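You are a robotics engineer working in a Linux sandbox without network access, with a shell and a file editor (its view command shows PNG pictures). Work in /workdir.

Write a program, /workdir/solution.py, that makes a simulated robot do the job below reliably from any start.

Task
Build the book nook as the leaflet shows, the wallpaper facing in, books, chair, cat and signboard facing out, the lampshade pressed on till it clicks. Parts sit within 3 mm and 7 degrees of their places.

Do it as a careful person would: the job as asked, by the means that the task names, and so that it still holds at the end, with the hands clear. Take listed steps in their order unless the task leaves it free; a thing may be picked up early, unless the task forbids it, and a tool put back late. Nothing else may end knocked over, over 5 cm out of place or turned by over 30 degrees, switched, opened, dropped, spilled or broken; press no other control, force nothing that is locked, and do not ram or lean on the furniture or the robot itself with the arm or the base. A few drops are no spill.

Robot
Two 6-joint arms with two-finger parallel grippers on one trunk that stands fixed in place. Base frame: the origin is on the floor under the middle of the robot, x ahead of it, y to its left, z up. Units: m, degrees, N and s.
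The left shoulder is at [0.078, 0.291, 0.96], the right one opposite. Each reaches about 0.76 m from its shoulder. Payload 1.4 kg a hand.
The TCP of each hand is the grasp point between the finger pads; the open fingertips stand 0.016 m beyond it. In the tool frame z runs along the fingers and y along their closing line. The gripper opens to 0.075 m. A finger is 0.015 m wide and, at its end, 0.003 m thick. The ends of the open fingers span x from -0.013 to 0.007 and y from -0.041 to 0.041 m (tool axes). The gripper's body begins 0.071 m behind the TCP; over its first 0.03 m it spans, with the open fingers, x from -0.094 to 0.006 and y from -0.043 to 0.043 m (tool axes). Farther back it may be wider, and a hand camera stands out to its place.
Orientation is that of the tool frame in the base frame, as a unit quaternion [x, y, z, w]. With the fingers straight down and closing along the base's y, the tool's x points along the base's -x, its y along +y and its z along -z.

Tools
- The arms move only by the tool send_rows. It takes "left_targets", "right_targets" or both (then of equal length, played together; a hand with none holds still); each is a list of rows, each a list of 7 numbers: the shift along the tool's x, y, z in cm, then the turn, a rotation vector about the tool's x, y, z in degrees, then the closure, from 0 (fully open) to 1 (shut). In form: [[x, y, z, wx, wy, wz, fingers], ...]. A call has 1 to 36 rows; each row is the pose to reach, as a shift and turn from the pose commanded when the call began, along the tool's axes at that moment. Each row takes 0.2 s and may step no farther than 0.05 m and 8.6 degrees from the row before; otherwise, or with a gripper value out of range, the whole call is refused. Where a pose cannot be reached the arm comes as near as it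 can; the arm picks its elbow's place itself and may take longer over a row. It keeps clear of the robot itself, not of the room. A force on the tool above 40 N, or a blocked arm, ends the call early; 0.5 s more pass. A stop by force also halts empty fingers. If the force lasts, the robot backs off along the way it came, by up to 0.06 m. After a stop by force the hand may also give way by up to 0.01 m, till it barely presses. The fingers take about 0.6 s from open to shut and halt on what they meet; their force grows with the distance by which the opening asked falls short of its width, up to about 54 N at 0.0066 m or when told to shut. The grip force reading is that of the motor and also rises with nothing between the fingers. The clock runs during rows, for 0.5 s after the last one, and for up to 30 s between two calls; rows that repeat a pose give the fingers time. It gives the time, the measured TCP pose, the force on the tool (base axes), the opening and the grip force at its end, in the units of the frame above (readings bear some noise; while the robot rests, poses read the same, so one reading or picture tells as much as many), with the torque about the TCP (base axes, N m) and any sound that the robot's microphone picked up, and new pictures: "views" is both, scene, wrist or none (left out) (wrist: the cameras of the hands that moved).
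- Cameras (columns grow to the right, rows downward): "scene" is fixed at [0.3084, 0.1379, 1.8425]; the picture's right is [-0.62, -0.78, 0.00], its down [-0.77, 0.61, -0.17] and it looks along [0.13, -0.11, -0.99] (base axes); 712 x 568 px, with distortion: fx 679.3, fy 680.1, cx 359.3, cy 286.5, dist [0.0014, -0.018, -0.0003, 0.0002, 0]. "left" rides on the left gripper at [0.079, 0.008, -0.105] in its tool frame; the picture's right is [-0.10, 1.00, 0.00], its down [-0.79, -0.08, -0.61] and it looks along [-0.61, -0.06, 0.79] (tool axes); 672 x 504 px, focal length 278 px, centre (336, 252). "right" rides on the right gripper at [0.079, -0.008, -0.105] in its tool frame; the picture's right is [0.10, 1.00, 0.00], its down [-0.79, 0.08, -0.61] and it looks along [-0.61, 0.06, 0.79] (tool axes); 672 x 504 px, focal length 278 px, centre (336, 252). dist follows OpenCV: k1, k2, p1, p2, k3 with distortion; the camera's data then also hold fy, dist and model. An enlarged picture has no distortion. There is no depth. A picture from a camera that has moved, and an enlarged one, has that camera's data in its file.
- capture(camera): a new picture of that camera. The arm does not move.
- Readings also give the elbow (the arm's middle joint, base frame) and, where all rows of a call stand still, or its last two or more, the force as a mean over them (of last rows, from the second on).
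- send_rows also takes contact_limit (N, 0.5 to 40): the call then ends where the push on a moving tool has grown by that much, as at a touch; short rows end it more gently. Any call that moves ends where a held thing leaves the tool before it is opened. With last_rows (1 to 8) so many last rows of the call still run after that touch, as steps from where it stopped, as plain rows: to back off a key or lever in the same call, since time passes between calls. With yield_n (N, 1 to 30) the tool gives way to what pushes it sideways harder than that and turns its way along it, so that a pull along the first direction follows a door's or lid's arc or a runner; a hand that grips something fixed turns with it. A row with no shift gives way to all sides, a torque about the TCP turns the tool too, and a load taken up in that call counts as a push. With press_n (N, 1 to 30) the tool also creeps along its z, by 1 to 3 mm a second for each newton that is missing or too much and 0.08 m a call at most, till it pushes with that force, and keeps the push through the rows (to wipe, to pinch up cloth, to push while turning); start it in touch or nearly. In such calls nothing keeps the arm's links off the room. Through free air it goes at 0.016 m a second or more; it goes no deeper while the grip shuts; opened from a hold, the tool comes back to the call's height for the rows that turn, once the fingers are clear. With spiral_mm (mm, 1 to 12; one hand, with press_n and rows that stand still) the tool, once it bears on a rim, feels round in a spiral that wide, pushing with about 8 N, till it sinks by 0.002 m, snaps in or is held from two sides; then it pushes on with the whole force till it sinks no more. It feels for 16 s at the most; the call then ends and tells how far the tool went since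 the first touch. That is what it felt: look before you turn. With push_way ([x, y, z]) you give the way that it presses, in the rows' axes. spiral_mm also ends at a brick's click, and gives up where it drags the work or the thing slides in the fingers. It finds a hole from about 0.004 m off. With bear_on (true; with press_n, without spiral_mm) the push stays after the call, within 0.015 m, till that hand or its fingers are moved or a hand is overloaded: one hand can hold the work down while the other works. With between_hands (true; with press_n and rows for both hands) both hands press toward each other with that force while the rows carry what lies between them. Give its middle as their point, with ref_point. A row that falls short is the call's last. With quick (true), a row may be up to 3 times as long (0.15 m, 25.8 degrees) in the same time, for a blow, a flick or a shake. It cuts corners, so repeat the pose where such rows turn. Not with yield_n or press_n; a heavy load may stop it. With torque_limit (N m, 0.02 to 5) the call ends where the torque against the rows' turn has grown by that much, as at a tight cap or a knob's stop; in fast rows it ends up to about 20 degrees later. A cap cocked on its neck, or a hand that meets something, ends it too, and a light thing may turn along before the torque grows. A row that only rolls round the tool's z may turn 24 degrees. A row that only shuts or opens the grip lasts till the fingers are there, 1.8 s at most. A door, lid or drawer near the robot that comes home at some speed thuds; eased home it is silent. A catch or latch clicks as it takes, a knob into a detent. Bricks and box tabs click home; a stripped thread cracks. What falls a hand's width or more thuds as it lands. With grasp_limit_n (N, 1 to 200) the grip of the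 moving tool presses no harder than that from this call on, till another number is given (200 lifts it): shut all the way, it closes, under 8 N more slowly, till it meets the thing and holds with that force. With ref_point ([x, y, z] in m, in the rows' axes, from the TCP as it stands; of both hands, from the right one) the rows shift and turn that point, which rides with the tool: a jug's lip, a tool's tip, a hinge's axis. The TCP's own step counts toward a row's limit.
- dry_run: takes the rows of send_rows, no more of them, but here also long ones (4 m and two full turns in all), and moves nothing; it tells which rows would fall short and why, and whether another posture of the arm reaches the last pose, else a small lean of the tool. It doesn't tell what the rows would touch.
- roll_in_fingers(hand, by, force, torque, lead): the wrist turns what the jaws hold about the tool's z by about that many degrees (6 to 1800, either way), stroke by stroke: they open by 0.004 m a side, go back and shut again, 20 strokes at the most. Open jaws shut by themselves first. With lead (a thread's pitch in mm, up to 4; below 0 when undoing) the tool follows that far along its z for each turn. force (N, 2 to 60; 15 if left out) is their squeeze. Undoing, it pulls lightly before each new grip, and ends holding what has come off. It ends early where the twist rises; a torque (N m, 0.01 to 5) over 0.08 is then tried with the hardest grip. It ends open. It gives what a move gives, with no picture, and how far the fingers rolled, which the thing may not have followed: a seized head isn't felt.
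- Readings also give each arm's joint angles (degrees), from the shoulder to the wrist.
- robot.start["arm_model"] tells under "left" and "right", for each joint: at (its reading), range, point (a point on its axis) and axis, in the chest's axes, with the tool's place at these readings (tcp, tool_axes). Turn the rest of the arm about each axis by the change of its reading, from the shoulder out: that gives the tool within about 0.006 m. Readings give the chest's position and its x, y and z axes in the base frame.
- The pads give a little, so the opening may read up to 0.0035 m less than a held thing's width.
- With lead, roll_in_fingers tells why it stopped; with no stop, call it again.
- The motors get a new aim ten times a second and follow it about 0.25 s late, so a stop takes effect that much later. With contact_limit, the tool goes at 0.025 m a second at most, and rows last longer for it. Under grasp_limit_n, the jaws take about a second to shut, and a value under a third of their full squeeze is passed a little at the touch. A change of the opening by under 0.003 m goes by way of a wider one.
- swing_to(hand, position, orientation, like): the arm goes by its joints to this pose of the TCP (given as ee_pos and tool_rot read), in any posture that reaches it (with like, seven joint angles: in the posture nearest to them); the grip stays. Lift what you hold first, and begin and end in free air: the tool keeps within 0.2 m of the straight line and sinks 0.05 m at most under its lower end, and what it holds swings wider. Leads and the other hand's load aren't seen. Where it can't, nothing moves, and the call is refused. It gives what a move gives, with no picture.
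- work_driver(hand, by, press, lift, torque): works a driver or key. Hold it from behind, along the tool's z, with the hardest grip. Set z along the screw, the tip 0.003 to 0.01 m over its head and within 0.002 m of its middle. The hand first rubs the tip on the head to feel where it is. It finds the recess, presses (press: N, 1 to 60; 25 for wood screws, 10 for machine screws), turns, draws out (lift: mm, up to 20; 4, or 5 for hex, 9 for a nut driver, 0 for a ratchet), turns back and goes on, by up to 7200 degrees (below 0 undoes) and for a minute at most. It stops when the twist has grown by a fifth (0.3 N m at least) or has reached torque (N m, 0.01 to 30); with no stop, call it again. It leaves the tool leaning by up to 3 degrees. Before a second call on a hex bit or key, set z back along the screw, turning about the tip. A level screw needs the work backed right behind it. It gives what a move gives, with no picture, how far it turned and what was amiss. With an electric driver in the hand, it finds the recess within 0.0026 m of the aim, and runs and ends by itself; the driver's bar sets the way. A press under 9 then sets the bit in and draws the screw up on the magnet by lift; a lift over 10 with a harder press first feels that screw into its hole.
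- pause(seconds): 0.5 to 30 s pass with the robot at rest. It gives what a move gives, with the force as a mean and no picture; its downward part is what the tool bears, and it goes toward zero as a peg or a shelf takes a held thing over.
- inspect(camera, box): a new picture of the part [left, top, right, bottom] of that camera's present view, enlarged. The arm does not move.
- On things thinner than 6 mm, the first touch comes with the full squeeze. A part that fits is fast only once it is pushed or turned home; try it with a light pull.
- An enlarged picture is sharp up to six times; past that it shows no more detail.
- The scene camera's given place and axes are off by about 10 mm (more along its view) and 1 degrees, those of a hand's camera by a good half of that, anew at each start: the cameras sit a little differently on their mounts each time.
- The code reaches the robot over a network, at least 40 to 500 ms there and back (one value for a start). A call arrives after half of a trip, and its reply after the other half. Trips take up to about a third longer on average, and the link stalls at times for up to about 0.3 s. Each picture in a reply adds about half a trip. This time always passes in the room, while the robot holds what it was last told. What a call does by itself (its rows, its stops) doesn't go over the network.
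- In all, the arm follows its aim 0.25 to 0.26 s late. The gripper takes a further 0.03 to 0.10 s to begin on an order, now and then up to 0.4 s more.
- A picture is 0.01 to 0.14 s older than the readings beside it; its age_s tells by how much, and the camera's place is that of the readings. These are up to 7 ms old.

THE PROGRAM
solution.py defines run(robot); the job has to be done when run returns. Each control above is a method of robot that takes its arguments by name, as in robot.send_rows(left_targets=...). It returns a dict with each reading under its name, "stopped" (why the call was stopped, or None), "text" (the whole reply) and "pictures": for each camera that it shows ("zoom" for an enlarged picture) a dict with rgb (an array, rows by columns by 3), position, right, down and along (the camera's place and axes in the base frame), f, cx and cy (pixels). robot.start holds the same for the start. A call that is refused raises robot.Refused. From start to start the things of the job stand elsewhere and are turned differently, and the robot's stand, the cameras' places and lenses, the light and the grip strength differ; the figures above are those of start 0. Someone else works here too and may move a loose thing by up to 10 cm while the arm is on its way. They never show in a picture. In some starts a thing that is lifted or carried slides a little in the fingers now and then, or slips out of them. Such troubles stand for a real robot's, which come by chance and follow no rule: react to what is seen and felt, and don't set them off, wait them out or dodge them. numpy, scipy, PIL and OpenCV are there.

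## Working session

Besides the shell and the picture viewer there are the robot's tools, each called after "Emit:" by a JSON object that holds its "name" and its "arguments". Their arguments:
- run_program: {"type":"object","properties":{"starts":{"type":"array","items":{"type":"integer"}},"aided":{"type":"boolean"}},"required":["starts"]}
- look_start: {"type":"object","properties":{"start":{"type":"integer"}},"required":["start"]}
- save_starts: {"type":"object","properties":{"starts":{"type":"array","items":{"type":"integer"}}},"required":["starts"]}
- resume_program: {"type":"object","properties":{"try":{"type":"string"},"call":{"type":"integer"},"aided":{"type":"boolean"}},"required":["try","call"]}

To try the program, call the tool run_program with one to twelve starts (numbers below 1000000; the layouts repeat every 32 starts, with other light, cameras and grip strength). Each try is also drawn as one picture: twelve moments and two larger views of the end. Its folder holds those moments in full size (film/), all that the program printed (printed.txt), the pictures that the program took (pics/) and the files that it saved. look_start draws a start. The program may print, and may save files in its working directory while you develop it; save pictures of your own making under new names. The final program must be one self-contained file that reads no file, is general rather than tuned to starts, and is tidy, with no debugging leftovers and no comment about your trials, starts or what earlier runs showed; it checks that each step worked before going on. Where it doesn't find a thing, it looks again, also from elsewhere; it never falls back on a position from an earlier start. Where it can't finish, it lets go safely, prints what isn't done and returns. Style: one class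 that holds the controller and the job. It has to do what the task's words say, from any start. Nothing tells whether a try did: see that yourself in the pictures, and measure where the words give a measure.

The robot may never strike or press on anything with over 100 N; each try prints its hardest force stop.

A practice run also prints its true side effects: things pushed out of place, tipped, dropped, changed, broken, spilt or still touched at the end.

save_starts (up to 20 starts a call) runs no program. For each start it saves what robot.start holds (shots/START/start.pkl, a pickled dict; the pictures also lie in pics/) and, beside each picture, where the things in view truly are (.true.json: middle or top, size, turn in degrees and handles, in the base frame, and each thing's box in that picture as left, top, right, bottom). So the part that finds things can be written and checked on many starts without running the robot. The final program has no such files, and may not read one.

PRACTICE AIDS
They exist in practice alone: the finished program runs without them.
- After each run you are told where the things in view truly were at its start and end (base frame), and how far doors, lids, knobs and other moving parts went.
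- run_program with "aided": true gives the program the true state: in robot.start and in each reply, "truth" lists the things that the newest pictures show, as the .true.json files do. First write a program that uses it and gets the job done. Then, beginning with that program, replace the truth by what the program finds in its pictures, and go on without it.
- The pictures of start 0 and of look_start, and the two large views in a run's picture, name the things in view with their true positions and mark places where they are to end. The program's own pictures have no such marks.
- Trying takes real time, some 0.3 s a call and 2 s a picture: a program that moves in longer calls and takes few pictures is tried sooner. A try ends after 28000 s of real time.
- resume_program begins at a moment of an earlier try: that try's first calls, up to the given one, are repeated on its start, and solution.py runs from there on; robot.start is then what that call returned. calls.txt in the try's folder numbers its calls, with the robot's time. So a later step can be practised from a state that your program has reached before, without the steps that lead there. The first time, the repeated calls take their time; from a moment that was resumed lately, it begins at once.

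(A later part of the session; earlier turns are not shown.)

```bash
cd /workdir && cat src/job.py | sed -n 1,520p
```

```text
# ---------------------------------------------------------------- the job

SEARCH_ORDER = ["floor", "wall rack", "leaflet", "small rack", "back beam", "front beam", "armchair", "blue shelf",
                "green shelf", "red shelf", "table disc", "lampshade", "teapot", "footstool", "pot plant", "lamp stand",
                "table leg"]
MISTAKES = {"floor": turns(4), "wall rack": turns(4), "small rack": turns(2), "armchair": turns(4), "teapot": turns(12),
            "leaflet": [shift(x * MM) for x in (0, 50, -50, 100, -100, 150, -150)]}
NEARBY = from_vectors(np.array(list(itertools.product((-4, -2, 0, 2, 4), (-4, -2, 0, 2, 4), (0,)))) * MM)
SLACK, PLAY = 5 * MM, np.array([0.5 * MM, 0.5 * MM, 0.2 * MM, 2.5 * RAD, 0.2 * RAD, 0.5 * RAD])
LIKELY, SURE, PLAIN = 0.85, 1.15, 1.3
MOST_STEPS, MOST_TROUBLES, MOST_SLIDES, MOST_RIGHTINGS = 120, 8, 12, 5
FRONTED = ("leaflet", "wall rack", "small rack")
SIDED = ("red shelf", "green shelf", "blue shelf", "armchair", "teapot")


class Trouble(Exception):
    """A step did not go as planned; perhaps a thing has to be searched for anew."""

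    def __init__(self, text, lost=None):
        super().__init__(text)
        self.lost = lost


class Halt(Trouble):
    """An arm stopped short of its aim."""


class BookNook:
    def __init__(self, robot):
        self.robot, self.belief, self.random = robot, Belief(), np.random.default_rng(0)
        self.arms = [Arm(robot.start, side, self.belief) for side in ("left", "right")]
        self.scene = SceneCamera(robot.start, self.belief)
        self.things = {kind.name: Thing(kind, self.belief) for kind in kit()}
        self.floor, self.parts = self.things["floor"], list(self.things.values())[4:]
        self.rack, self.shade, self.mat, self.unsure = self.things["wall rack"], self.things["lampshade"], None, set()
        self.clicked, self.setbacks = False, (Trouble, robot.Refused, ValueError)
        self.site, self.home, self.berth, self.ready, self.leaving = None, None, None, False, False
        self.lost, self.ghosts, self.troubles, self.slides, self.rightings = set(), [], 0, 0, 0

    # ------------------------------------------------------------ driving the arms

    def send(self, arm, aims, closure=None):
        """Plays rows to these poses, which are given as the motors read them."""
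        arm.closure = arm.closure if closure is None else closure
        for first in range(0, len(aims), 36):
            rows = [[*(to_vector(inv(arm.aim) @ aim) * ROW).tolist(), arm.closure] for aim in aims[first:first + 36]]
            reply = self.robot.send_rows(**{arm.side + "_targets": rows})
            arm.note(reply)
            arm.aim, heard = aims[first + len(rows) - 1], reply["text"].partition("heard")[2]
            self.clicked |= arm.load is self.shade and ("snap" in heard or "click" in heard)
            halted = reply["stopped"] or "out of reach" in reply["text"] and "out of reach"
            if halted:
                arm.aim, arm.adrift = arm.forward(arm.angles + arm.lag), True
            if arm.load and arm.gap < max(arm.held_gap - 3 * MM, 1.5 * MM):
                raise Trouble(f"the {arm.load.name} left the hand", arm.load)
            if halted:
                raise Halt(f"the {arm.side} arm stopped: {halted}")

    def swing(self, arm, aim):
        arm.note(self.robot.swing_to(hand=arm.side, position=aim[:3, 3].tolist(),
                                     orientation=Rotation.from_matrix(aim[:3, :3]).as_quat().tolist()))
        arm.aim, arm.adrift = aim, False

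    def play(self, arm, angles, closure=None):
        """Sends rows to these aims of the joints, with more rows where a step is too long."""
        rows, last = [], arm.aim
        for aim in map(arm.forward, np.clip(angles, arm.limits[0] + 0.5 * RAD, arm.limits[1] - 0.5 * RAD)):
            way = to_vector(inv(last) @ aim)
            count = math.ceil(max(np.linalg.norm(way[:3]) / 0.045, np.linalg.norm(way[3:]) / (8.3 * RAD), 1e-6))
            rows += [blend(last, aim, (k + 1) / count) for k in range(count)]
            last = aim
        self.send(arm, rows, closure)

    def go(self, arm, target, step=0.012):
        """A straight move through free air to a true pose."""
        start, here = arm.angles, arm.pose
        way = to_vector(inv(here) @ target)
        shares = eased(2 + math.ceil(max(np.linalg.norm(way[:3]) / step, np.linalg.norm(way[3:]) / (4 * RAD))))
        angles = arm.motor_angles(np.array([blend(here, target, share) for share in np.r_[0, shares]]))
        self.play(arm, angles + arm.lead(angles[-1], start))
        arm.learn_lag(start)

    def follow(self, arm, states, closure=None):
        """Goes through free air along these states, one in each row."""
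        angles = np.r_[[arm.angles], arm.motor_angles(poses_of(states))]
        before = angles[np.maximum(np.arange(len(angles)) - 2, 0)]
        self.play(arm, (angles + arm.lead(angles, before))[1:], closure)
        arm.learn_lag(before[-1])

    def press(self, arm, stations, point, step, yielding=-UP, onward=False):
        """Goes through true poses, each with the force that a point, given in the tool's frame, is to exert.

        A force that is just a number bears down. The joints' friction is allowed for as if the point were yielding
        in this direction. Onward, the push of the last call goes on unbroken.
        """
        poses, forces = ([one] for one in (arm.pressing if onward else (arm.pose, np.zeros(3))))
        for target, force in stations:
            here, felt, force = poses[-1], forces[-1], force if np.ndim(force) else -force * UP
            turned = np.linalg.norm(to_vector(inv(here) @ target)[3:])
            count = math.ceil(max(math.dist(apply(here, point), apply(target, point)) / step, 0.06 * turned / step,
                                  np.abs((force - felt) / (0.5, 0.5, 3)).max(), 1))
            poses += [blend(here, target, (k + 1) / count) for k in range(count)]
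            forces += [felt + (force - felt) * (k + 1) / count for k in range(count)]
        angles, farther = (arm.motor_angles(shift(*yielding * far) @ np.array(poses)) for far in (0, 1.5 * MM))
        rows = np.arange(len(angles))
        ways = angles[np.maximum(rows, 2).clip(0, rows[-1])] - angles[np.maximum(rows - 2, 0)]
        ways += (farther - angles) * np.any(forces, axis=1)[:, None]
        arm.pressing = poses[-1], forces[-1]
        self.play(arm, (angles + arm.lead(ways, 0) + [arm.bend(q, force, point) for q, force in zip(angles, forces)])[onward:])
        self.belief.fade(arm.side + " slop", np.full(6, 0.7), np.full(6, 0.06 * RAD))

    def relax(self, arm):
        """Takes back all push but a little downward, so that the hand stays where it is when it lets go."""
        aim, slack = arm.solve(arm.aim)[0], arm.angles + arm.lag + arm.bend(arm.angles, -0.8 * UP, TIP)
        self.play(arm, [(aim + slack) / 2, slack])

    def set_gap(self, arm, gap):
        self.send(arm, [arm.aim], float(np.clip(1 - gap / OPEN, 0, 1)))

    # ------------------------------------------------------------ seeing

    def bodies(self, without=()):
        return [thing.body for thing in self.things.values() if thing.known and thing not in without] + [ROBOT_STAND]

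    def with_load(self, thing):
        return [thing] + [part for part in self.parts if part.parent is thing]

    def wobbly(self, board):
        """The walls on a board that can lean in their slots: all but those that a beam ties together."""
        tied = [name for part in self.parts if part.seated for name in part.kind.on]
        return [part for part in self.with_load(board)[1:] if part.name.endswith("wall") and part.name not in tied]

    def free_arms(self):
        return [arm for arm in self.arms if not arm.load]

    def obstacles(self, arm):
        """All that a hand must keep clear of on its way. An arm that holds something fences off its whole side."""
        return self.bodies([arm.load]) + self.ghosts + [other.fence for other in self.arms if other is not arm and other.load]

    def limbs(self, eye):
        """What of the robot may hide things from a camera."""
        hands = [body for arm in self.arms for body in arm.bodies]
        return hands + [arm.links(arm.angles) for arm in self.arms if eye is self.scene]

    def picture(self, eye, points=None, rim=12):
        """A new view, enlarged to these points."""
        eye.lens.pose, low, high = eye.camera, np.zeros(2), eye.lens.size
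        if points is not None:
            pixels = eye.lens.project(points)
            low, high = np.maximum(pixels.min(0) - rim, 0), np.minimum(pixels.max(0) + rim, eye.lens.size)
        half = np.clip(((high - low) / eye.lens.size).max(), 1 / 5, 1) * eye.lens.size / 2
        middle = np.clip((low + high) / 2, half, eye.lens.size - half)
        reply = self.robot.inspect(camera=eye.side, box=[int(v) for v in np.r_[middle - half, middle + half]])
        view = View(reply["pictures"]["zoom"], eye.camera)
        if eye.balance is None:
            eye.balance = mat_balance(view)
        if eye.balance is not None:
            view.balance = eye.balance
        return view

    def expected(self, eye, thing):
        """Derivative and covariance of a thing's pose as this camera sees it."""
        _, slope = self.belief.linear(lambda: inv(eye.camera) @ thing.pose, eye.eye_keys + thing.keys)
        return slope, self.belief.variance(slope) + np.diag(spread(0.1, 0.1, 0.05, 0.05) ** 2)

    def outline(self, eye, *things):
        """Points that a picture must take in to show these things wherever they may be."""
        points = []
        for thing in things:
            slack = 2.5 * np.sqrt(np.diag(self.expected(eye, thing)[1])[:3].max()) + 2 * MM
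            middle = (thing.shape.low + thing.shape.high) / 2
            points.append(apply(thing.pose, thing.shape.corners + slack * np.sign(thing.shape.corners - middle)))
        return np.concatenate(points)

    def fit(self, eye, view, thing, more=np.zeros(6), apart=()):
        """Lays a thing and its load onto a view, within what is known of its place and this much more."""
        view.pose, group = eye.camera, [one for one in self.with_load(thing) if one not in apart]
        prior = self.expected(eye, thing)[1] + as_root(more) @ as_root(more).T
        bodies = [one.body for one in group]
        fit = Fit(view, bodies, prior, in_line(view.eye, bodies, self.bodies(group) + self.limbs(eye)) + [BACKDROP])
        return fit.search(int(np.clip(3 * blur_of(view, bodies, prior), 6, 90)))

    def colour(self, eye, view, thing, motion):
        """How well the colours in a view agree with a thing after this motion; at most 0.6."""
        group = self.with_load(thing)
        colours = Colours(view, in_line(view.eye, [thing.body], self.bodies(group) + self.limbs(eye)))
        return min(colours.scores([Body(one.shape, motion @ one.pose) for one in group], count=250)[0][0], 0.6)

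    def accept(self, eye, view, thing, fit, slides=()):
        """Learns from a fit, after the likeliest of these slides in the fingers if the fit calls for one.

        A hand's camera always sees the held part alike, so its size there counts for little.
        """
        evidence, pull = with_model_error(fit, view.eye, thing.body, (0.4 if thing.parent is eye else 0.12) * MM)
        covariance, options = self.expected(eye, thing)[1], [np.zeros(6), *slides]
        odds = [plausibility(covariance + as_root(more) @ as_root(more).T, evidence, pull) for more in options]
        thing.loosen(options[np.argmax(odds - 3.0 * np.sign(range(len(options))))])
        self.belief.learn(self.expected(eye, thing)[0], evidence, pull)

    def match(self, eye, view, thing, wider, enough, apart=()):
        """Finds a thing in a view and learns from it. If it is not where expected, the wider spreads are tried."""
        best, used = self.fit(eye, view, thing, apart=apart), np.zeros(6)
        for more in wider:
            if best.support < (0.9 if thing.parent is eye else 0.8):
                fit = self.fit(eye, view, thing, more, apart)
                if fit.support > best.support + 0.08:
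                    best, used = fit, more
        plain = best.support >= enough - 0.15 * (thing is self.floor and best.count > 300)
        if best.count < 25 or not plain and best.support + self.colour(eye, view, thing, best.motion) < max(enough, 0.6) + 0.2:
            return False
        thing.loosen(used)
        self.accept(eye, view, thing, best, wider if thing.parent is eye and not thing.name.endswith("wall") else ())
        return True

    def see(self, eye, view, thing, *wider, enough=0.6):
        """Finds a thing with all that stands on it; walls that may lean in their slots are found on their own."""
        walls = self.wobbly(thing)
        found = thing is self.floor and walls and self.match(eye, view, thing, wider, enough, walls)
        for wall in walls:
            self.match(eye, view, wall, [PLAY], 0.75)
        return found or self.match(eye, view, thing, wider, enough)

    def bearing(self, eye, thing, at):
        """What the colours in a view tell of a thing's pose: its direction and, roughly, its turn."""
        sight, size = unit(apply(inv(at), eye.camera[:3, 3])), np.ptp(thing.shape.corners, axis=0).max()
        information = np.zeros((6, 6))
        information[:3, :3] = (np.eye(3) - np.outer(sight, sight)) / (2 * MM + 0.02 * size) ** 2
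        information[5, 5] = 1 / (2 * RAD + 5 * MM / size) ** 2
        return information

    def assume(self, eye, thing, at):
        """Takes a thing to stand on the table where this camera seems to show it."""
        thing.put(None, at, spread(100, 0.3, 0.05, 30 if thing.kind.symmetry else 0.05))
        self.belief.learn(self.expected(eye, thing)[0], self.bearing(eye, thing, at), np.zeros(6))

    def recognise(self, eye, view, thing, at, trust=0.0, mistakes=None):
        """How well a view shows a thing near this pose, or off it by a likely mistake, and its pose there.

        Trust favours the given pose. In doubt, the leaflet and the racks face the robot, for whom they were set out.
        """
        found = []
        for k, mistake in enumerate(MISTAKES.get(thing.name, turns(1)) if mistakes is None else mistakes):
            self.assume(eye, thing, at @ mistake)
            fit = self.fit(eye, view, thing)
            there = fit.motion @ thing.pose
            place = view.on_level(view.project(there[:3, 3]), at[2, 3])
            merit = (fit.count > 25) * (fit.support + self.colour(eye, view, thing, fit.motion))
            merit += trust * (k == 0) - 0.2 * (thing.name in FRONTED and there[0, 1] < 0.5)
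            found.append((merit, upright(*place, yaw_of(there))))
        thing.local = None
        return max(found, key=lambda entry: entry[0])

    def find(self, thing, eye, view):
        """Searches a whole view for a loose thing by its colours, and makes sure of it in enlarged views."""
        thing.local, view.pose = None, eye.camera
< truncated lines 258-270 >
...f eye is self.scene else SURE):
            self.assume(eye, thing, at)
            self.see(eye, zoom, thing, enough=0.3)
            self.unsure |= {thing.name} & set(SIDED)
        return thing.known

    def survey(self):
        """Finds with the fixed camera all that it shows."""
        view = self.picture(self.scene)
        self.mat = outline_of_mat(view)
        for thing in self.things.values():
            thing.local = None
        for name, (rack, x, y) in RACKED.items():
            self.things[name].put(self.things[rack], shift(x * MM, y * MM), spread(0.4, 0.2, 0.5, 0.3))
        for name in SEARCH_ORDER:
            self.find(self.things[name], self.scene, view)

    def see_fingers(self, arm):
        """Finds where the hand's camera truly sits from the open fingers in its picture."""
        body = arm.bodies[0]
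        view = self.picture(arm, apply(body.pose, grid((-10, 10), (-55, 55), (-35, 28), pitch=200)))
        slope = self.belief.linear(lambda: inv(arm.camera) @ arm.pose, arm.eye_keys)[1]
        fit = Fit(view, [body], self.belief.variance(slope) + np.diag(spread(0.3, 0.3, 0.1, 0.1) ** 2)).search(60)
        if fit.support > 0.6:
            weaken = np.linalg.inv(np.eye(6) + fit.evidence @ np.diag(spread(0.5, 0.5, 1.5, 1.5) ** 2))
            self.belief.learn(slope, weaken @ fit.evidence, weaken @ (fit.evidence + fit.prior) @ fit.vector)
        return fit.support > 0.6

    def viewpoints(self, arm, middle, ground):
        """Poses near a point that the empty hand can take at ease, well above this height."""
        states = np.r_[middle[:2], ground, math.atan2(*(middle - arm.base)[1::-1]), 0] + self.random.uniform(
            (-0.3, -0.28, 0.04, -1.9, -0.3), (0.15, 0.28, 0.2, 1.9, 0.8), (6000, 5))
        poses = poses_of(states)
        _, joints, stretch = arm.solve(poses)
        poses = poses[(joints > 8 * RAD) & (stretch > 15 * MM) & (states[:, 0] > 0.25)][:900]
        return poses[Room(self.obstacles(arm), ground).clearance(poses, self.hand_cloud(arm, OPEN)) > 0.025]

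    def shown(self, arm, poses, points, room):
        """For each pose of the hand and each point, whether the hand's camera would show it."""
        cameras = poses @ arm.mount
        x, y, z = np.einsum("nji,nkj->ink", cameras[:, :3, :3], points - cameras[:, None, :3, 3])
        shown = (np.abs(x) < 0.8 * z) & (y < -0.12 * z) & (y > -0.7 * z)
        i, k = np.nonzero(shown)
        shown[i, k] = room.in_sight(cameras[i, :3, 3], points[k])
        return shown

    def calibrate(self, arm):
        """Learns an arm's errors from views of the floor plate out of very different postures."""
        middle = self.floor.pose[:3, 3]
        poses = self.viewpoints(arm, middle, TABLE_Z + 0.14)
        poses = poses[self.shown(arm, poses, middle[None], Room(self.bodies([self.floor])))[:, 0]]
        distance = np.linalg.norm((poses @ arm.mount)[:, :3, 3] - middle, axis=1)
        poses = poses[distance < np.percentile(distance, 70)]
        q, chosen, fingers, views = arm.solve(poses)[0], [], False, 0
        for _ in range(5):
            apart = np.linalg.norm((q[:, None] - q[chosen]) * (3, 2, 1.5, 1.5, 1.5, 0.7), axis=2).min(1, initial=9)
            chosen.append(int(np.argmax(apart)))
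        for k in sorted(chosen, key=lambda k: q[k, 5]):
            self.travel(arm, poses[k], OPEN)
            view = self.picture(arm, self.outline(arm, self.floor) if views else None)
            fingers = fingers or self.see_fingers(arm)
            self.glimpse(arm, view, self.floor)
            views += self.see(arm, view, self.floor)
        return fingers and views >= 3

    def glimpse(self, eye, view, thing):
        """Learns from the colours alone where a view shows a thing, if that is only roughly known."""
        view.pose = eye.camera
        slope, covariance = self.expected(eye, thing)
        if blur_of(view, [thing.body], covariance) > 12:
            colours = Colours(view, self.limbs(eye))
            score, at = colours.align([Body(thing.shape, np.eye(4))], thing.pose, 2 * covariance, 1600, 9)
            information = self.bearing(eye, thing, at) + np.diag(spread(10, 10, 3, 3) ** -2.0)
            if score > 0.3:
                self.belief.learn(slope, information, information @ to_vector(inv(thing.pose) @ at))

    def face(self, part):
        """Takes a free hand to where its camera sees a part well from before or behind, and tells which."""
        low, high = part.shape.low, part.shape.high
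        middle, room = apply(part.pose, (0, 0, high[2] / 2)), Room(self.bodies([part]))
        faces, options = apply(part.pose, [(0, low[1], high[2] / 2), (0, high[1], high[2] / 2)]), []
        for arm in self.free_arms():
            poses = self.viewpoints(arm, middle, TABLE_Z + 0.03)
            sight = (poses @ arm.mount)[:, :3, 3] - middle
            facing = unit(sight) @ part.pose[:3, 1]
            shown = self.shown(arm, poses, faces, room)[np.arange(len(poses)), np.int32(facing > 0)]
            merit = shown * np.minimum(np.abs(facing), 0.6) / np.maximum(np.linalg.norm(sight, axis=1), 0.17)
            options += [(merit[k], arm, poses[k]) for k in np.argsort(-merit)[:3] if merit[k]]
        for _, arm, target in sorted(options, key=lambda option: -option[0]):
            if self.way(arm, state_of(target, arm), OPEN) is not None:
                self.travel(arm, target, OPEN)
                return arm
        return None

    def examine(self, part):
        """Tells from close by which way a part faces."""
        arm = self.face(part)
        if not arm:
            raise Trouble(f"the {part.name} cannot be seen from close by", part)
        view = self.picture(arm, self.outline(arm, part), 25)
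        merit, at = self.recognise(arm, view, part, part.pose, 0.06)
        self.assume(arm, part, at)
        if merit < 0.75:
            raise Trouble(f"the {part.name} is not where it was", part)
        self.see(arm, view, part, enough=0.3)
        if part.name.endswith("shelf") and not books_in_front(view, part.pose):
            self.assume(arm, part, part.pose @ turn(2, math.pi))
            self.see(arm, view, part, enough=0.3)
        self.unsure.discard(part.name)

    def review(self):
        """Makes sure with the fixed camera that the loose things stand where they are believed to, or finds them anew."""
        self.park(*self.arms)
        view = self.picture(self.scene)
        loose = [thing for thing in self.things.values() if not thing.parent and not thing.seated]
        for thing in [thing for thing in loose if thing.known]:
            group = self.with_load(thing)
            score, seen = Colours(view, self.bodies(group) + self.limbs(self.scene)).scores([one.body for one in group], NEARBY)
            if thing in self.lost or seen.mean() > 0.5 and score.max() < 0.22:
                self.ghosts += [one.body for one in group]
                thing.local = None
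        self.lost = set()
        missing = [thing for thing in map(self.things.get, SEARCH_ORDER) if thing.local is None]
        self.explore([thing for thing in missing if not self.find(thing, self.scene, view)], view)
        self.ghosts = [body for body in self.ghosts if not self.things[body.name].known]

    def explore(self, missing, view):
        """Searches with the hands' cameras, first where the fixed camera does not see."""
        if not missing:
            return
        spots = np.stack(np.meshgrid(np.arange(0.25, 0.8, 0.04), np.arange(-0.6, 0.75, 0.04), TABLE_Z + 0.01), -1).reshape(-1, 3)
        room = Room(self.bodies())
        spots = spots[(inside(bounds(self.mat), spots) > -0.03) & room.in_sight(spots + UP, spots)]
        hidden = np.isfinite(cast(view.eye, unit(spots - view.eye), self.bodies() + self.limbs(self.scene))[0])
        wanted = np.where(hidden | ~view.inside(view.project(spots), 10), 1.0, 0.05)
        for ghost in [ghost for ghost in self.ghosts if self.things[ghost.name] in missing]:
            wanted[np.linalg.norm(spots[:, :2] - ghost.pose[:2, 3], axis=1) < 0.13] *= 10
        options = [(arm, self.viewpoints(arm, arm.base + (0.45, 0, 0), TABLE_Z + 0.12)[:150]) for arm in self.free_arms()]
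        shown = [self.shown(arm, poses, spots, room) & (np.linalg.norm(spots - poses[:, None, :3, 3], axis=2) < 0.38)
                 for arm, poses in options]
        for _ in range(8):
            side = int(np.argmax([(some @ wanted).max() for some in shown]))
            (arm, poses), k = options[side], np.argmax(shown[side] @ wanted)
            wanted[shown[side][k]] *= 0.02
            self.travel(arm, poses[k], OPEN)
            view = self.picture(arm)
            missing = [thing for thing in missing if not self.find(thing, arm, view)]
            if not missing:
                return

    def get_to_know(self):
        """Finds all things, and the errors of the arms and cameras."""
        for arm in self.arms:
            self.swing(arm, tool_pose(arm.base + (0.22, arm.base[1] / 3, 0.06), arm.base[1], 0.1))
            self.move(arm, arm.rest, OPEN)
        for _ in range(3):
            self.survey()
            if self.floor.known:
                before = inv(self.scene.camera) @ self.floor.pose
                learnt = all([self.calibrate(arm) for arm in self.arms])
                self.park(*self.arms)
                view = self.picture(self.scene, self.outline(self.scene, self.floor))
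                fit = self.fit(self.scene, view, self.floor, spread(3, 0, 0, 1))
                after = fit.motion @ self.floor.pose
                moved = view.project(apply(after, self.floor.shape.corners)) - view.project(
                    apply(self.scene.camera @ before, self.floor.shape.corners))
                if learnt and fit.support > 0.6 and np.abs(moved).max() < 5:
                    self.mat = outline_of_mat(self.picture(self.scene))
                    return self.review()
            for eye in self.arms + [self.scene]:
                eye.forget()
        raise Trouble("the floor plate cannot be seen well enough")

    # ------------------------------------------------------------ planning

    def seat(self, part):
        """Where a part belongs: its place on the floor plate, shifted with the parts that carry it."""
        under = [self.things[name] for name in part.kind.on]
        shifts = [apply(one.relative @ inv(one.kind.seat), (*one.kind.seat[:2, 3], part.kind.seat[2, 3])) - one.kind.seat[:3, 3]
                  for one in under if one.seated]
        return self.floor.pose @ shift(*np.mean(shifts or [np.zeros(3)], 0)[:2]) @ part.kind.seat

    def nook(self, part, site):
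        """The nook as it will stand at this site when a part's turn comes."""
        return [Body(self.floor.shape, site)] + [Body(one.shape, site @ (one.relative if one.seated else one.kind.seat))
                                                 for one in self.parts[:self.parts.index(part)]]

    def outlook(self, part, site):
        """All that will stand about when a part's turn comes."""
        return self.nook(part, site) + self.bodies([self.floor] + self.parts[:self.parts.index(part) + 1])

    def slack(self, part):
        """How far the open fingers keep from a part; less from one that has to come out of the nook again."""
        return 2 * MM if part.parent is self.floor and not part.seated else SLACK

    def hold_costs(self, part, at, others, taking=True, reach=True):
        """For each arm and each hold, how hard it is to take the part at this pose or to put it there."""
        kind, tools = part.kind, at @ part.kind.holds
        costs = np.where(kind.square | taking, kind.costs / 2 + (kind.skews + part.mishaps) * taking, np.inf)
        if reach:
            costs += [reach_costs(arm, at, kind.holds, LIFT if taking else kind.way_in) for arm in self.arms]
        some = np.isfinite(costs).any(0)
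        gaps = np.minimum(kind.spans[some] + 2 * (self.slack(part) if taking else SLACK - MM), OPEN)
        costs[:, some] += room_costs(self.arms[0], tools[some], gaps, others, Body(part.shape, at))[0]
        return costs

    def take_cost(self, part):
        return self.hold_costs(part, part.pose, self.bodies([part])).min()

    def transfer(self, part, at, others, skewed=False):
        """The cost, the arm and the hold of the best way to take a part to this pose."""
        kind = part.kind
        costs = self.hold_costs(part, part.pose, others) + np.where(kind.square | skewed, 0, np.inf)
        costs += kind.by_family(self.hold_costs(part, at, others, False))[:, kind.families]
        side, k = np.unravel_index(np.argmin(costs), costs.shape)
        return costs[side, k], self.arms[side], k

    def reach_table(self, kind, places, some, path=LIFT):
        """For each arm, each of these places of a part and some of its holds, the cost of reaching it."""
        costs = np.full((2, len(places), len(kind.holds)), np.inf, np.float32)
        for first in range(0, len(places), 100):
            batch = slice(first, first + 100)
            costs[:, batch, some] = [reach_costs(arm, places[batch, None], kind.holds[some], path) for arm in self.arms]
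        return costs

    def slide_costs(self, handle, goals, others):
        """For each arm, goal and hold, how hard it is to slide a thing there. A skewed hold squares it as the fingers shut."""
        kind = handle.kind
        there = kind.by_family(self.reach_table(kind, goals, kind.square))[..., kind.families]
        return self.hold_costs(handle, handle.pose, others)[:, None] + there

    def lane(self, board, goal):
        """The floor plate or a rack at some places on its way to this pose."""
        return [Body(board.shape, blend(board.pose, goal, share)) for share in np.linspace(0, 1, 6)]

    def in_lane(self, site):
        """The things that are in the way if the floor plate is slid to this site."""
        outlines = [footprint(body) for body in self.lane(self.floor, site)]
        return [thing for thing in self.things.values() if thing is not self.floor and not thing.parent
                for outline in [footprint(thing.body)] if math.dist(outline.mean(0), site[:2, 3]) < 0.45
                and any(distance_between(outline, one) < margin * MM for one, margin in zip(outlines[1:], (5, 7, 7, 7, 14)))]

    def berths(self, homeward, others):
        """The wall rack's pose and those to which it can be slid among these bodies, or back to its place; and the costs."""
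        rack, handle, steps = self.rack, self.things["clock wall"], range(-36, 37, 12)
        if homeward:
            berths = around(self.home, steps, steps, range(-24, 25, 8))
            berths = berths[np.linalg.norm(berths[:, :2, 3] - self.home[:2, 3], axis=1) < 39 * MM]
        else:
            berths = around(rack.pose, range(-120, 61, 20), range(-90, 240, 30), range(-105, 106, 15))
        room = Room([body for body in others if body.name not in [one.name for one in self.with_load(rack)]])
```

```bash
cd /workdir && sed -n 255,275p src/job.py; sed -n 684,1215p src/job.py
```

```text
    def find(self, thing, eye, view):
        """Searches a whole view for a loose thing by its colours, and makes sure of it in enlarged views."""
        thing.local, view.pose = None, eye.camera
        group = [Body(one.shape, np.eye(4) if one is thing else one.relative) for one in self.with_load(thing)]
        colours, tried = Colours(view, self.bodies() + self.limbs(eye)), []
        for score, at in colours.search(group, thing.kind.symmetry, bounds(self.mat)):
            if score > 0.2 and not any(merit > PLAIN for merit, *_ in tried):
                self.assume(eye, thing, at)
                zoom = self.picture(eye, self.outline(eye, *self.with_load(thing)))
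                tried.append((*self.recognise(eye, zoom, thing, at), zoom))
        merit, at, zoom = max(tried, key=lambda entry: entry[0], default=(0, None, None))
        if tried and merit <= SURE and thing.kind.symmetry:
            _, likeliest, its_zoom = tried[0]
            again = *self.recognise(eye, its_zoom, thing, likeliest, mistakes=turns(24)), its_zoom
            merit, at, zoom = again if again[0] > SURE else (merit, at, zoom)
        if merit > (LIKELY if eye is self.scene else SURE):
            self.assume(eye, thing, at)
            self.see(eye, zoom, thing, enough=0.3)
            self.unsure |= {thing.name} & set(SIDED)
        return thing.known

    def hand_cloud(self, arm, gap):
        cloud = [finger_cloud(round(gap, 3)), palm_cloud(round(gap, 3))]
        if arm.load:
            cloud.append(apply(arm.load.relative, arm.load.kind.cloud))
        return np.concatenate(cloud)

    def push(self, arm, thing, stations, point=(0, 0, 0), step=0.003, **manner):
        """Takes a held thing through poses, each with a force at a point of the thing."""
        stations = [(at @ inv(thing.relative), force) for at, force in stations]
        self.press(arm, stations, apply(thing.relative, point), step, **manner)

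    def travel(self, arm, target, gap=None):
        """Takes the hand and its load to a pose in free air; the other arm makes room, unless it holds something."""
        self.park(*[other for other in self.free_arms() if other is not arm])
        self.move(arm, state_of(target, arm), gap)

    def way(self, arm, goal, gap):
        cloud = self.hand_cloud(arm, max(gap or 0, arm.gap))
        return find_way(arm, Room(self.obstacles(arm), TABLE_Z), cloud, state_of(arm.pose, arm), goal)

    def move(self, arm, goal, gap=None):
        if arm.adrift:
            self.swing(arm, arm.forward(arm.angles + arm.lag))
        way = self.way(arm, goal, gap)
        if way is None:
            raise Trouble(f"there is no free way for the {arm.side} hand")
        self.follow(arm, way, None if gap is None else 1 - gap / OPEN)

    def park(self, *arms):
        for arm in arms:
            if not arm.parked:
                self.move(arm, arm.rest)

    # ------------------------------------------------------------ handling

    def glance(self, arm, thing, *wider):
        """Finds a thing anew from close by, and first the rack or floor plate on which it stands."""
        view = self.picture(arm, self.outline(arm, thing), 90 if thing.parent else 40)
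        if thing.parent:
            self.see(arm, view, thing.parent, *wider)
        return self.see(arm, view, thing, *([PLAY] if thing.parent else wider))

    def sight(self, arm, thing):
        if not self.glance(arm, thing, spread(5, 0, 0, 4 * bool((thing.parent or thing).kind.symmetry))):
            raise Trouble(f"the {thing.name} is not where it was", thing.parent or thing)

    def see_held(self, arm, view, part):
        """Finds a part in the fingers, which give a little and in which it may have slid. A wall shows edge-on."""
        turning = bool(part.kind.symmetry)
        if part.name.endswith("wall"):
            part.loosen(part.in_grip(0.05, 0.15, 0.05, 0.25, 0.08, 0.25))
            near, far = part.in_grip(0.1, 0.6, 0.1, 1.2, 0.1, 1.2), part.in_grip(1.5, 0.1, 1.5, 0.1, 3, 0.1)
        else:
            part.loosen(spread(0.1, 0.1, 0.2, 0.1 * turning))
            far = np.c_[part.in_grip(0.8, 0.4, 0.8, 2, 6, 2), spread(0, 0, 0, 3 * turning)]
            near = np.c_[far, spread(0, 2.5, 0, 0)]
        return self.see(arm, view, part, near, np.c_[far, spread(0, 6, 0, 0)])

    def look(self, arm, part):
        """Finds the part in the hand, the board under it and what it is to stand on, all in one view."""
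        view = self.picture(arm, self.outline(arm, part), 90)
        board = self.things[RACKED[part.name][0]] if self.leaving else self.floor
        if not self.see(arm, view, board, spread(4, 0, 0, 2), spread(20, 0, 0, 6)):
            raise Trouble(f"the {board.name} is not where it was", board)
        for name in part.kind.on:
            if not name.endswith("wall"):
                self.see(arm, view, self.things[name], PLAY)
        return self.see_held(arm, view, part)

    def watch(self, part):
        """Has the other hand find out from before or behind how a part lies in the fingers."""
        other = self.face(part)
        if other:
            view = self.picture(other, self.outline(other, part, self.floor), 25)
            self.see(other, view, self.floor, spread(4, 0, 0, 2))
            part.loosen(part.in_grip(1.5, 0.2, 1.5, 0.3, 2, 0.3))
            self.see(other, view, part, part.in_grip(6, 0.5, 6, 1, 12, 1), enough=0.5)
            self.park(other)

    def rise(self, tool, thing):
        """How far the hand must go up from a pose in which it holds a thing for the fingers to clear it."""
        return max(apply(thing.pose, thing.shape.corners)[:, 2].max() - apply(tool, FINGER_END)[:, 2].min(), 0) + 13 * MM

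    def take(self, arm, thing, k):
        """Grips a thing with one of its holds."""
        kind, grip, hold, side = thing.kind, thing.kind.grips[k], thing.kind.holds[k], self.arms.index(arm)
        planned, narrow = thing.pose @ hold, min(kind.spans[k] + 2 * self.slack(thing), OPEN)
        free = room_costs(arm, planned[None], np.array([narrow]), self.bodies([thing]))[1][0]
        thing.mishaps[side, k] += 1
        self.travel(arm, shift(z=self.rise(planned, thing)) @ planned, min(narrow + np.clip(free - 4 * MM, 0, 8 * MM), OPEN))
        self.sight(arm, thing)
        if math.dist(planned[:3, 3], (thing.pose @ hold)[:3, 3]) > 8 * MM:
            raise Trouble(f"the {thing.name} has moved")
        self.go(arm, thing.pose @ hold)
        self.glance(arm, thing)
        if math.dist(arm.pose[:3, 3], (thing.pose @ hold)[:3, 3]) > 2 * MM:
            self.go(arm, thing.pose @ hold)
        if thing is self.floor:
            self.press(arm, [(thing.pose @ hold, 2)], TIP, 0.003)
        self.set_gap(arm, 0)
        if not max(grip.width - 5 * MM, 1.5 * MM) < arm.gap < max(grip.width, kind.spans[k]) + 4 * MM:
            self.set_gap(arm, narrow)
            self.go(arm, shift(z=self.rise(arm.pose, thing)) @ arm.pose)
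            raise Trouble(f"the fingers missed the {thing.name}")
        arm.load, arm.held_gap, thing.seated = thing, min(arm.gap, grip.width), False
        thing.hand_over(arm)
        self.square_up(arm, thing, grip)

    def square_up(self, arm, thing, grip):
        """Allows for the fingers having centred and turned a thing. A skewed hand may have turned it only partly."""
        axis = np.cross(thing.relative[:3, :3] @ turn(2, grip.heading * RAD)[:3, 1], (0, 1, 0))
        point, before = apply(thing.relative, grip.point), thing.local
        thing.loosen(thing.in_grip(0.4 + abs(grip.skew) / 12, 0.8, 0.4, 0.9, 0.5 if thing.name in RACKED else 1.1,
                                   0.9 + abs(grip.skew) / 17))
        options = [shift(point[0], 0, point[2]) @ from_vector(np.r_[0, 0, 0, share * math.asin(np.linalg.norm(axis)) * unit(axis)])
                   @ shift(*-point) @ before for share in np.linspace(1, 0, 1 + abs(grip.skew) // 6)]
        view, supports = self.picture(arm, self.outline(arm, thing), 60) if grip.skew else None, []
        for thing.local in options:
            supports.append(view and self.fit(arm, view, thing).support)
        thing.local = options[np.argmax(supports)]

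    def lift(self, arm, part):
        self.go(arm, shift(z=24 * MM) @ arm.pose)
        self.see_held(arm, self.picture(arm, self.outline(arm, part), 20), part)

    def let_go(self, arm, parent):
        """Opens the hand without a jolt and takes it up and clear."""
        thing, arm.load = arm.load, None
        thing.hand_over(parent)
        self.set_gap(arm, arm.gap + 2 * SLACK)
        self.go(arm, shift(z=self.rise(arm.pose, thing)) @ arm.pose)

    def set_down(self, arm, spots, costs):
        """Stands the held part on the table, at the best of these spots."""
        part = arm.load
        spots = (spots[:, None] @ part.kind.turns).reshape(-1, 4, 4)
        spot = spots[self.easiest(arm, spots, np.repeat(costs, len(part.kind.turns)))]
        self.travel(arm, shift(z=20 * MM) @ spot @ inv(part.relative))
        self.see_held(arm, self.picture(arm, self.outline(arm, part), 20), part)
        self.push(arm, part, [(spot, 0), (spot, 1.5)], step=0.005)
        self.relax(arm)
        self.let_go(arm, None)
        part.settle()
        self.sight(arm, part)

    def hindrance(self, part):
        """A loose part that had better be moved before this one is taken, if there is one."""
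        near = [one for one in self.parts if one is not part and not one.parent
                and math.dist(one.pose[:3, 3], part.pose[:3, 3]) < 0.25]
        fixed = self.bodies([part] + near)
        costs = self.hold_costs(part, part.pose, fixed)
        some = np.isfinite(costs)
        extras = np.array([self.hold_costs(part, part.pose, fixed + [one.body])[some] - costs[some] for one in near])
        if extras.size:
            extras = extras[:, np.argmin(costs[some] + np.minimum(extras, 4).sum(0))]
            options = [(self.take_cost(one), k) for k, one in enumerate(near) if extras[k] > 4]
            return near[min(options)[1]] if options else None

    def bring_out(self, part, limit=np.inf, waiting=()):
        """Takes a part to a handy spot if that costs less than this, or else a part that hinders it; tells whether it did."""
        other = self.take_cost(part) > DETOUR and self.hindrance(part)
        if other and other not in waiting and self.bring_out(other, waiting=[*waiting, part]):
            return True
        cost, spot = self.choose_spot(part)
        if cost < limit:
            self.stow(part, spot)
        return cost < limit

    def stow(self, part, spot):
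        _, arm, k = self.transfer(part, spot, self.bodies([part]), skewed=True)
        self.take(arm, part, k)
        self.lift(arm, part)
        angles = np.array([0, -13, 13, -26, 26])
        self.set_down(arm, around(spot, [0], [0], angles), np.abs(angles) / 13)
        part.mishaps[:] = 0

    def slide(self, board, handles, goal):
        """Slides the floor plate or a rack toward a pose, as far as one grip goes, by a handle that stands on it."""
        for goal in [blend(board.pose, goal, share) for share in (1, 0.8, 0.6, 0.4)]:
            cost, arm, k, handle = self.haul(board, handles, goal)
            if cost < np.inf:
                break
        self.slides, place, seated = self.slides + 1, handle.relative, handle.seated
        if cost == np.inf:
            raise Trouble(f"the {board.name} is out of reach")
        self.take(arm, handle, k)
        if handle is not board:
            board.put(arm, handle.relative @ inv(place), spread(2, 1, 1, 1))
        try:
            self.drag(arm, board, goal)
        finally:
            board.hand_over(None)
            if handle is not board:
                handle.put(board, place, spread(0.4, 0.2, 1, 0.3))
            board.settle()
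            self.let_go(arm, None if handle is board else board)
        handle.mishaps[:] = 0
        self.sight(arm, board)
        if seated:
            self.approve(arm, handle)

    def drag(self, arm, board, goal):
        """Draws a held board to a pose in stages, as long as its handle stays upright."""
        start, way = board.pose, to_vector(inv(board.pose) @ goal)
        stages = math.ceil(max(np.linalg.norm(way[:3]) / 0.045, abs(way[5]) / (18 * RAD), 1))
        for stage in range(1, stages + 3):
            target = blend(start, goal, min(stage / stages, 1))
            pull = 1.2 * unit(np.r_[target[:3, 3] - board.pose[:3, 3], 0.06 * yaw_of(inv(board.pose) @ target)])[:3]
            self.push(arm, board, [(board.pose, 1), (target, pull - UP)], step=0.006)
            self.relax(arm)
            board.loosen(spread(2, 1, 1.5, 2))
            view = self.picture(arm, self.outline(arm, board, arm.load))
            if not all(self.see(arm, view, thing, spread(15, 0, 4, 8)) for thing in dict.fromkeys((board, arm.load))):
                return
            if not is_off(board.pose, goal, 5, 3) or tilt_of(arm.load.pose) > 5 * RAD:
                return

    # ------------------------------------------------------------ mounting

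    def above(self, arm, place, height):
        """The held part's pose at a height on its way down to a place."""
        return arm.descent(place @ inv(arm.load.relative), place[:3, 3])(height) @ place

    def line_up(self, arm, part, place, height):
        """Brings the held part to a height above a place, coming down anew until it is close enough."""
        for attempt in range(3):
            if attempt:
                self.go(arm, self.above(arm, place(), height + 12 * MM) @ inv(part.relative))
            self.go(arm, self.above(arm, place(), height) @ inv(part.relative), 0.007)
            self.look(arm, part)
            miss = part.pose[:3, 3] - place()[:3, 3]
            if np.linalg.norm(miss[:2]) < 1.8 * MM and miss[2] > height - 3 * MM:
                return

    def onto_pegs(self, arm, part, seat):
        """Lowers a part over its pegs."""
        self.line_up(arm, part, seat, (PEG + 5) * MM)
        self.push(arm, part, [(self.above(arm, seat(), (PEG + 1.5) * MM), 0), (seat(), 0), (seat(), 3)])

    def into_slots(self, arm, part, seat):
        """Sets a plate down aslant just short of its slots, draws it across ever harder till it drops in, and rights it."""
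        side, foot = part.kind.outward, (0, 0, -TAB * MM)

        def at(*where):
            return seat() @ slanted(side, *where)

        def push(*stations, **manner):
            self.push(arm, part, stations, foot, 1.2 * MM, **manner)
            return apply(inv(seat()) @ part.pose, foot) * (1, side, 1) - foot

        self.line_up(arm, part, lambda: at(-2, TAB, 6), 5 * MM)
        push((self.above(arm, at(-2, TAB, 6), 1.5 * MM), 0), (at(-2, 8, 6), 1))
        across = side * seat()[:3, 1]
        for pull, swing in zip((0.7, 1.4, 2.1, 2.8, 3.5), itertools.cycle((2, -2))):
            if push((at(2, 8, 6, swing), pull * across - 1.5 * UP), yielding=across, onward=True)[1] > 6 * MM:
                return
            if push((at(2, 6, 6, -swing), 0.5 * across - 2.5 * UP), onward=True)[2] < 6.3 * MM:
                push((at(2, 1, 0, 1), 2), (at(0, 0, -0.5), 4), (at(0, 0, 0), 4), onward=True)
                return

    def onto_tabs(self, arm, part, seat):
        """Draws the low end of a slanting beam inward over one wall's tab, and then the other end over the other's.

        Outward the walls tip along with the beam. The one that leans more comes first, and is righted on the way.
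        """
        wall = max(map(self.things.get, part.kind.on), key=lambda wall: wall.leaning)
        side, out = np.sign(apply(inv(seat()), wall.pose[:3, 3])[0]), max(wall.leaning, 0) / MM

        def at(inward, height, slant):
            tab = apply(inv(seat()) @ wall.pose, (0, -wall.leaning, WALL * MM))[0]
            return seat() @ shift(tab - side * inward * MM, 0, height * MM) @ turn(1, side * slant * RAD) @ shift(-side * 75 * MM)

        self.line_up(arm, part, lambda: at(-out - 3, 8, 4), 5 * MM)
        inward, end = -side * seat()[:3, 0], (side * 75 * MM, 0, 0)
        self.push(arm, part, [(at(-out - 3, 6, 4), 1)], end, 1.2 * MM)
        for pull in (0.6, 1.3, 2, 2.7):
            self.push(arm, part, [(at(4, 5, 4), pull * inward - 1.5 * UP)], end, 1.2 * MM, yielding=inward, onward=True)
            if inward @ (apply(part.pose, end) - apply(at(0, 0, 0), end)) > 2.5 * MM:
                break
        self.push(arm, part, [(at(3, 2, 3), 1.5)], end, 1.2 * MM, onward=True)
        for _ in range(3):
            self.push(arm, part, [(at(3, 2, 3.5), 0.5), (at(3, 2, 1), 1.5), (at(-6, 2, 0), 2), (at(2, 0, 0), 3), (at(0, 0, 0), 4)],
                      (-side * 25 * MM, 0, 0), 0.8 * MM)
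            first, second = apply(inv(seat()) @ part.pose, [(side * 75 * MM, 0, 0), (-side * 75 * MM, 0, 0)])[:, 2]
            if first > 6 * MM or second < 4 * MM:
                return

    def click(self, arm):
        """Presses the lampshade harder and harder till it clicks, and tells whether it has."""
        seat = self.shade.pose
        if not self.clicked:
            with contextlib.suppress(Halt):
                for force in (8, 12, 16, 20):
                    self.push(arm, self.shade, [(seat, force)])
                    if self.clicked:
                        break
            self.relax(arm)
        return self.clicked

    def short_of(self, arm, part, seat):
        """How far the held part is from a seat: above it, or beside it as the hand's camera sees it."""
        miss, sight = part.pose[:3, 3] - seat[:3, 3], unit(part.pose[:3, 3] - arm.camera[:3, 3])
        return max(miss[2], 0.85 * np.linalg.norm(np.cross(miss, sight)))

    def insert(self, arm, part, seat):
        """Works the held part into a seat, trying again a little aside; tells whether it has gone in."""
        beam = part.name.endswith("beam")
        turned = part.kind.turns[self.easiest(arm, seat() @ part.kind.turns)]
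        way = self.into_slots if part.name in RACKED else self.onto_tabs if beam else self.onto_pegs
        before = shift(y=13 * MM * part.name.endswith("wall")) @ turned
        self.travel(arm, self.above(arm, seat() @ before, part.kind.depth + 17 * MM) @ inv(part.relative))
        seen = self.look(arm, part)
        for attempt, offset in enumerate((0, 0, 0, 1.5, -1.5, 0, 3, -3)):
            if (attempt in (2, 5) or not attempt and not seen) and not self.leaving:
                self.watch(part)
            aside = shift(*offset * MM * unit(arm.pose[:3, int(beam)] * (1, 1, 0)))
            way(arm, part, lambda: aside @ seat() @ turned)
            self.relax(arm)
            self.floor.loosen(spread(0.4, 0, 0, 0.2))
            for wall in self.wobbly(self.floor):
                wall.put(self.floor, wall.kind.seat @ turn(0, -wall.leaning / (WALL * MM)), PLAY)
            if not self.look(arm, part) and not self.leaving:
                self.watch(part)
            proud = 2.4 * MM * (part is self.shade and not self.clicked)
            if self.short_of(arm, part, seat()) < 0.3 * part.kind.depth + 0.2 * MM * attempt + proud:
                if part is not self.shade or self.click(arm):
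                    return True
            self.go(arm, shift(z=16 * MM) @ arm.pose)
        self.go(arm, self.above(arm, seat() @ before, part.kind.depth + 17 * MM) @ inv(part.relative))
        return False

    def stands(self, part):
        """Whether a part can stand on the table by itself: no plate can, nor the shade once the lamp hangs on it."""
        return part.name not in RACKED and not (part is self.shade and self.clicked)

    def mount(self, arm, part):
        """Sets the held part into its seat and lets go of it. If it will not go in, it is put down to be taken anew."""
        if not self.insert(arm, part, lambda: self.seat(part)):
            if self.stands(part):
                self.unsure |= {part.name} & set(SIDED)
                self.put_aside(arm)
            raise Trouble(f"the {part.name} does not go into its seat")
        self.let_go(arm, self.floor)
        self.approve(arm, part)

    def put_back(self, arm):
        """Returns a held plate, which cannot stand on the table, to its slots in the rack."""
        if arm.load and arm.load.name in RACKED:
            name, x, y = RACKED[arm.load.name]
            rack, self.leaving = self.things[name], True
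            if not (rack.known and self.insert(arm, arm.load, lambda: rack.pose @ shift(x * MM, y * MM))):
                raise Trouble(f"the {arm.load.name} does not go into its rack")
            self.let_go(arm, rack)

    def put_aside(self, arm):
        if arm.load:
            spots, costs = self.spots(arm.load)
            lamp = arm.load.kind.seat[2, 3] if arm.load is self.shade and self.clicked else 0
            self.set_down(arm, shift(z=lamp) @ spots, costs)

    def right(self, wall):
        """Pushes the top of the leaning window wall upright with one finger; the other passes before the back beam."""
        kind, gap = wall.kind, 0.06
        tools = self.seat(wall) @ shift(y=(PLY / 2 + 1.2) * MM - gap / 2, z=4 * MM) @ kind.holds
        back = shift(*self.seat(wall)[:3, 1] * (wall.leaning + 4 * MM))
        costs = room_costs(self.arms[0], back @ tools, np.full(len(tools), gap), self.bodies([wall]))[0]
        costs = costs + kind.costs + [reach_costs(arm, back, tools) for arm in self.arms]
        side, k = np.unravel_index(np.argmin(costs), costs.shape)
        self.rightings += 1
        if costs[side, k] < np.inf:
            arm, hold = self.arms[side], inv(self.seat(wall)) @ tools[k]
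            self.travel(arm, shift(z=self.rise(tools[k], wall) + 9 * MM) @ back @ tools[k], gap)
            self.sight(arm, wall)
            for place in (back, np.eye(4), back, shift(z=self.rise(tools[k], wall) + 9 * MM) @ back):
                self.go(arm, place @ self.seat(wall) @ hold, 0.004)
            wall.loosen(PLAY)
            self.sight(arm, wall)

    def approve(self, arm, part):
        """Checks that a part has stayed in its seat, if need be in a second view from elsewhere."""
        free = bool(part.kind.symmetry)
        turned = min(part.kind.turns, key=lambda T: abs(yaw_of(inv(part.pose) @ self.seat(part) @ T)))
        for again in (False, True):
            part.put(self.floor, inv(self.floor.pose) @ self.seat(part) @ turned, spread(0.5, 0.15, 0.5, 0.8 * free + 0.05))
            arm = again and self.face(part) or arm
            view = self.picture(arm, self.outline(arm, part), 90)
            self.see(arm, view, self.floor, spread(4, 0, 0, 2))
            seen = self.see(arm, view, part, spread(3, 3, 5, 5 * free), enough=0.5)
            miss = to_vector(inv(self.floor.pose @ part.kind.seat @ turned) @ part.pose)
            part.seated = seen and np.linalg.norm(miss[:3]) < 2.5 * MM and np.linalg.norm(miss[3:5 + free]) < 5 * RAD
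            if part.seated:
                for wall in [self.things[name] for name in part.kind.on if name.endswith("wall")]:
                    wall.put(self.floor, wall.kind.seat, spread(0.2, 0.1, 0.1, 0.1))
                self.troubles = 0
                return
        raise Trouble(f"the {part.name} is not in its seat", None if seen else part)

    # ------------------------------------------------------------ the order of work

    def prepare(self):
        """One step toward having the floor plate in easy reach."""
        if self.site is None:
            self.home = self.rack.pose if self.home is None else self.home
            self.site = self.choose_site()
            self.berth = self.choose_berth(self.with_load(self.rack)[1], self.site)[1] if self.with_load(self.rack)[1:] else self.home
        self.ready = not is_off(self.floor.pose, self.site, 12, 6) or self.slides >= MOST_SLIDES
        if self.ready:
            return
        options = [(*self.choose_spot(thing), thing) for thing in self.in_lane(self.site) if thing in self.parts]
        cost, spot, part = min(options, key=lambda option: option[0], default=(0, None, None))
        if not part:
            self.slide(self.floor, self.handles(), self.site)
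            self.site = None
        elif cost < np.inf:
            self.stow(part, spot)
        elif not self.bring_out(part):
            raise Trouble("there is no room for the floor plate")

    def provide(self, part, urgent):
        """Moves a loose part or what hinders it, if it would be hard to mount when its turn comes; tells whether it did."""
        later = self.outlook(part, self.site)
        cost = self.transfer(part, self.site @ part.kind.seat, later)[0]
        if cost < DETOUR + 2:
            return False
        take_now, take_later = self.take_cost(part), self.hold_costs(part, part.pose, later).min()
        if not urgent and take_later < min(take_now + 1.5, DETOUR):
            return False
        return self.bring_out(part, cost - 3) or take_later > DETOUR and self.shift_rack(part)

    def shift_rack(self, part):
        """Slides the wall rack if that makes this part easier to have, and tells whether it did."""
        if self.slides >= MOST_SLIDES or not self.with_load(self.rack)[1:]:
            return False
        berth = self.choose_berth(part, self.site, 8 if part.parent else 60)[1]
        if not is_off(self.rack.pose, berth, 8, 5):
            return False
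        self.slide(self.rack, [self.things["clock wall"]], berth)
        return True

    def shift_nook(self):
        """Plans to slide the half-built nook if that makes the next parts easier to mount, and tells whether it does."""
        if self.handles() and self.slides < MOST_SLIDES:
            self.site = self.choose_site()
            self.ready = not is_off(self.floor.pose, self.site, 12, 6)
        return not self.ready

    def askew(self):
        wall = self.things["window wall"]
        return wall.seated and wall.leaning > 3.5 * MM and self.rightings < MOST_RIGHTINGS

    def step(self):
        """Does the next thing that has to be done."""
        part = next((part for part in self.parts if not part.seated), None)
        for one in [self.floor] + self.parts:
            if not one.known:
                raise Trouble(f"the {one.name} cannot be found")
        for arm in self.arms:
            if arm.load:
                keep_on = arm.load is part and self.ready and (self.troubles % 3 or not self.stands(part))
                return self.mount(arm, part) if keep_on else self.put_aside(arm)
        if self.askew():
            return self.right(self.things["window wall"])
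        if self.unsure:
            return self.examine(self.things[min(self.unsure)])
        if not self.ready:
            return self.prepare()
        self.site = self.floor.pose
        if any(self.provide(one, one is part) for one in self.parts if not one.parent):
            return None
        cost, arm, k = self.transfer(part, self.seat(part), self.bodies([part]))
        astray = part.name == "clock wall" and is_off(self.rack.pose, self.home, 44, 26)
        if part.parent is self.rack and (astray or cost > DETOUR) and self.shift_rack(part):
            return None
        if cost > 2 * DETOUR and self.shift_nook():
            return None
        if cost == np.inf:
            raise Trouble(f"the {part.name} is out of reach")
        self.take(arm, part, k)
        self.lift(arm, part)
        self.mount(arm, part)

    def recover(self):
        """Backs off after a trouble and finds out how things stand."""
        for thing in self.lost:
            if thing.known:
                thing.hand_over(None)
        for arm in self.arms:
            arm.load = None if arm.load in self.lost else arm.load
            if not arm.parked:
                self.go(arm, shift(z=20 * MM) @ arm.pose)
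        self.review()

    def work(self):
        """Goes on step by step till all parts sit, or till troubles keep coming with no headway."""
        troubled = False
        for _ in range(MOST_STEPS):
            if self.troubles > MOST_TROUBLES or all(part.seated for part in self.parts) and not self.askew():
                return
            try:
                if troubled:
                    self.recover()
                troubled = False
                self.step()
            except self.setbacks as trouble:
                print("Trouble:", trouble)
                self.troubles, troubled = self.troubles + 1, True
                self.lost |= {getattr(trouble, "lost", None)} - {None}

    def finish(self):
        """Sets down what a hand still holds, takes both hands clear and tells how far the job has got."""
        for arm, action in itertools.product(self.arms, (self.put_back, self.put_aside, self.park)):
            arm.load = None if arm.load in self.lost else arm.load
            try:
                action(arm)
            except self.setbacks as trouble:
                print("Trouble:", trouble)
        left = [part.name for part in self.parts if not part.seated]
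        print(f"Not done: {', '.join(left)}." if left else "The book nook is built.")

    def build(self):
        try:
            self.get_to_know()
            self.work()
        except self.setbacks as trouble:
            print("Trouble:", trouble)
        self.finish()


def run(robot):
    BookNook(robot).build()
```

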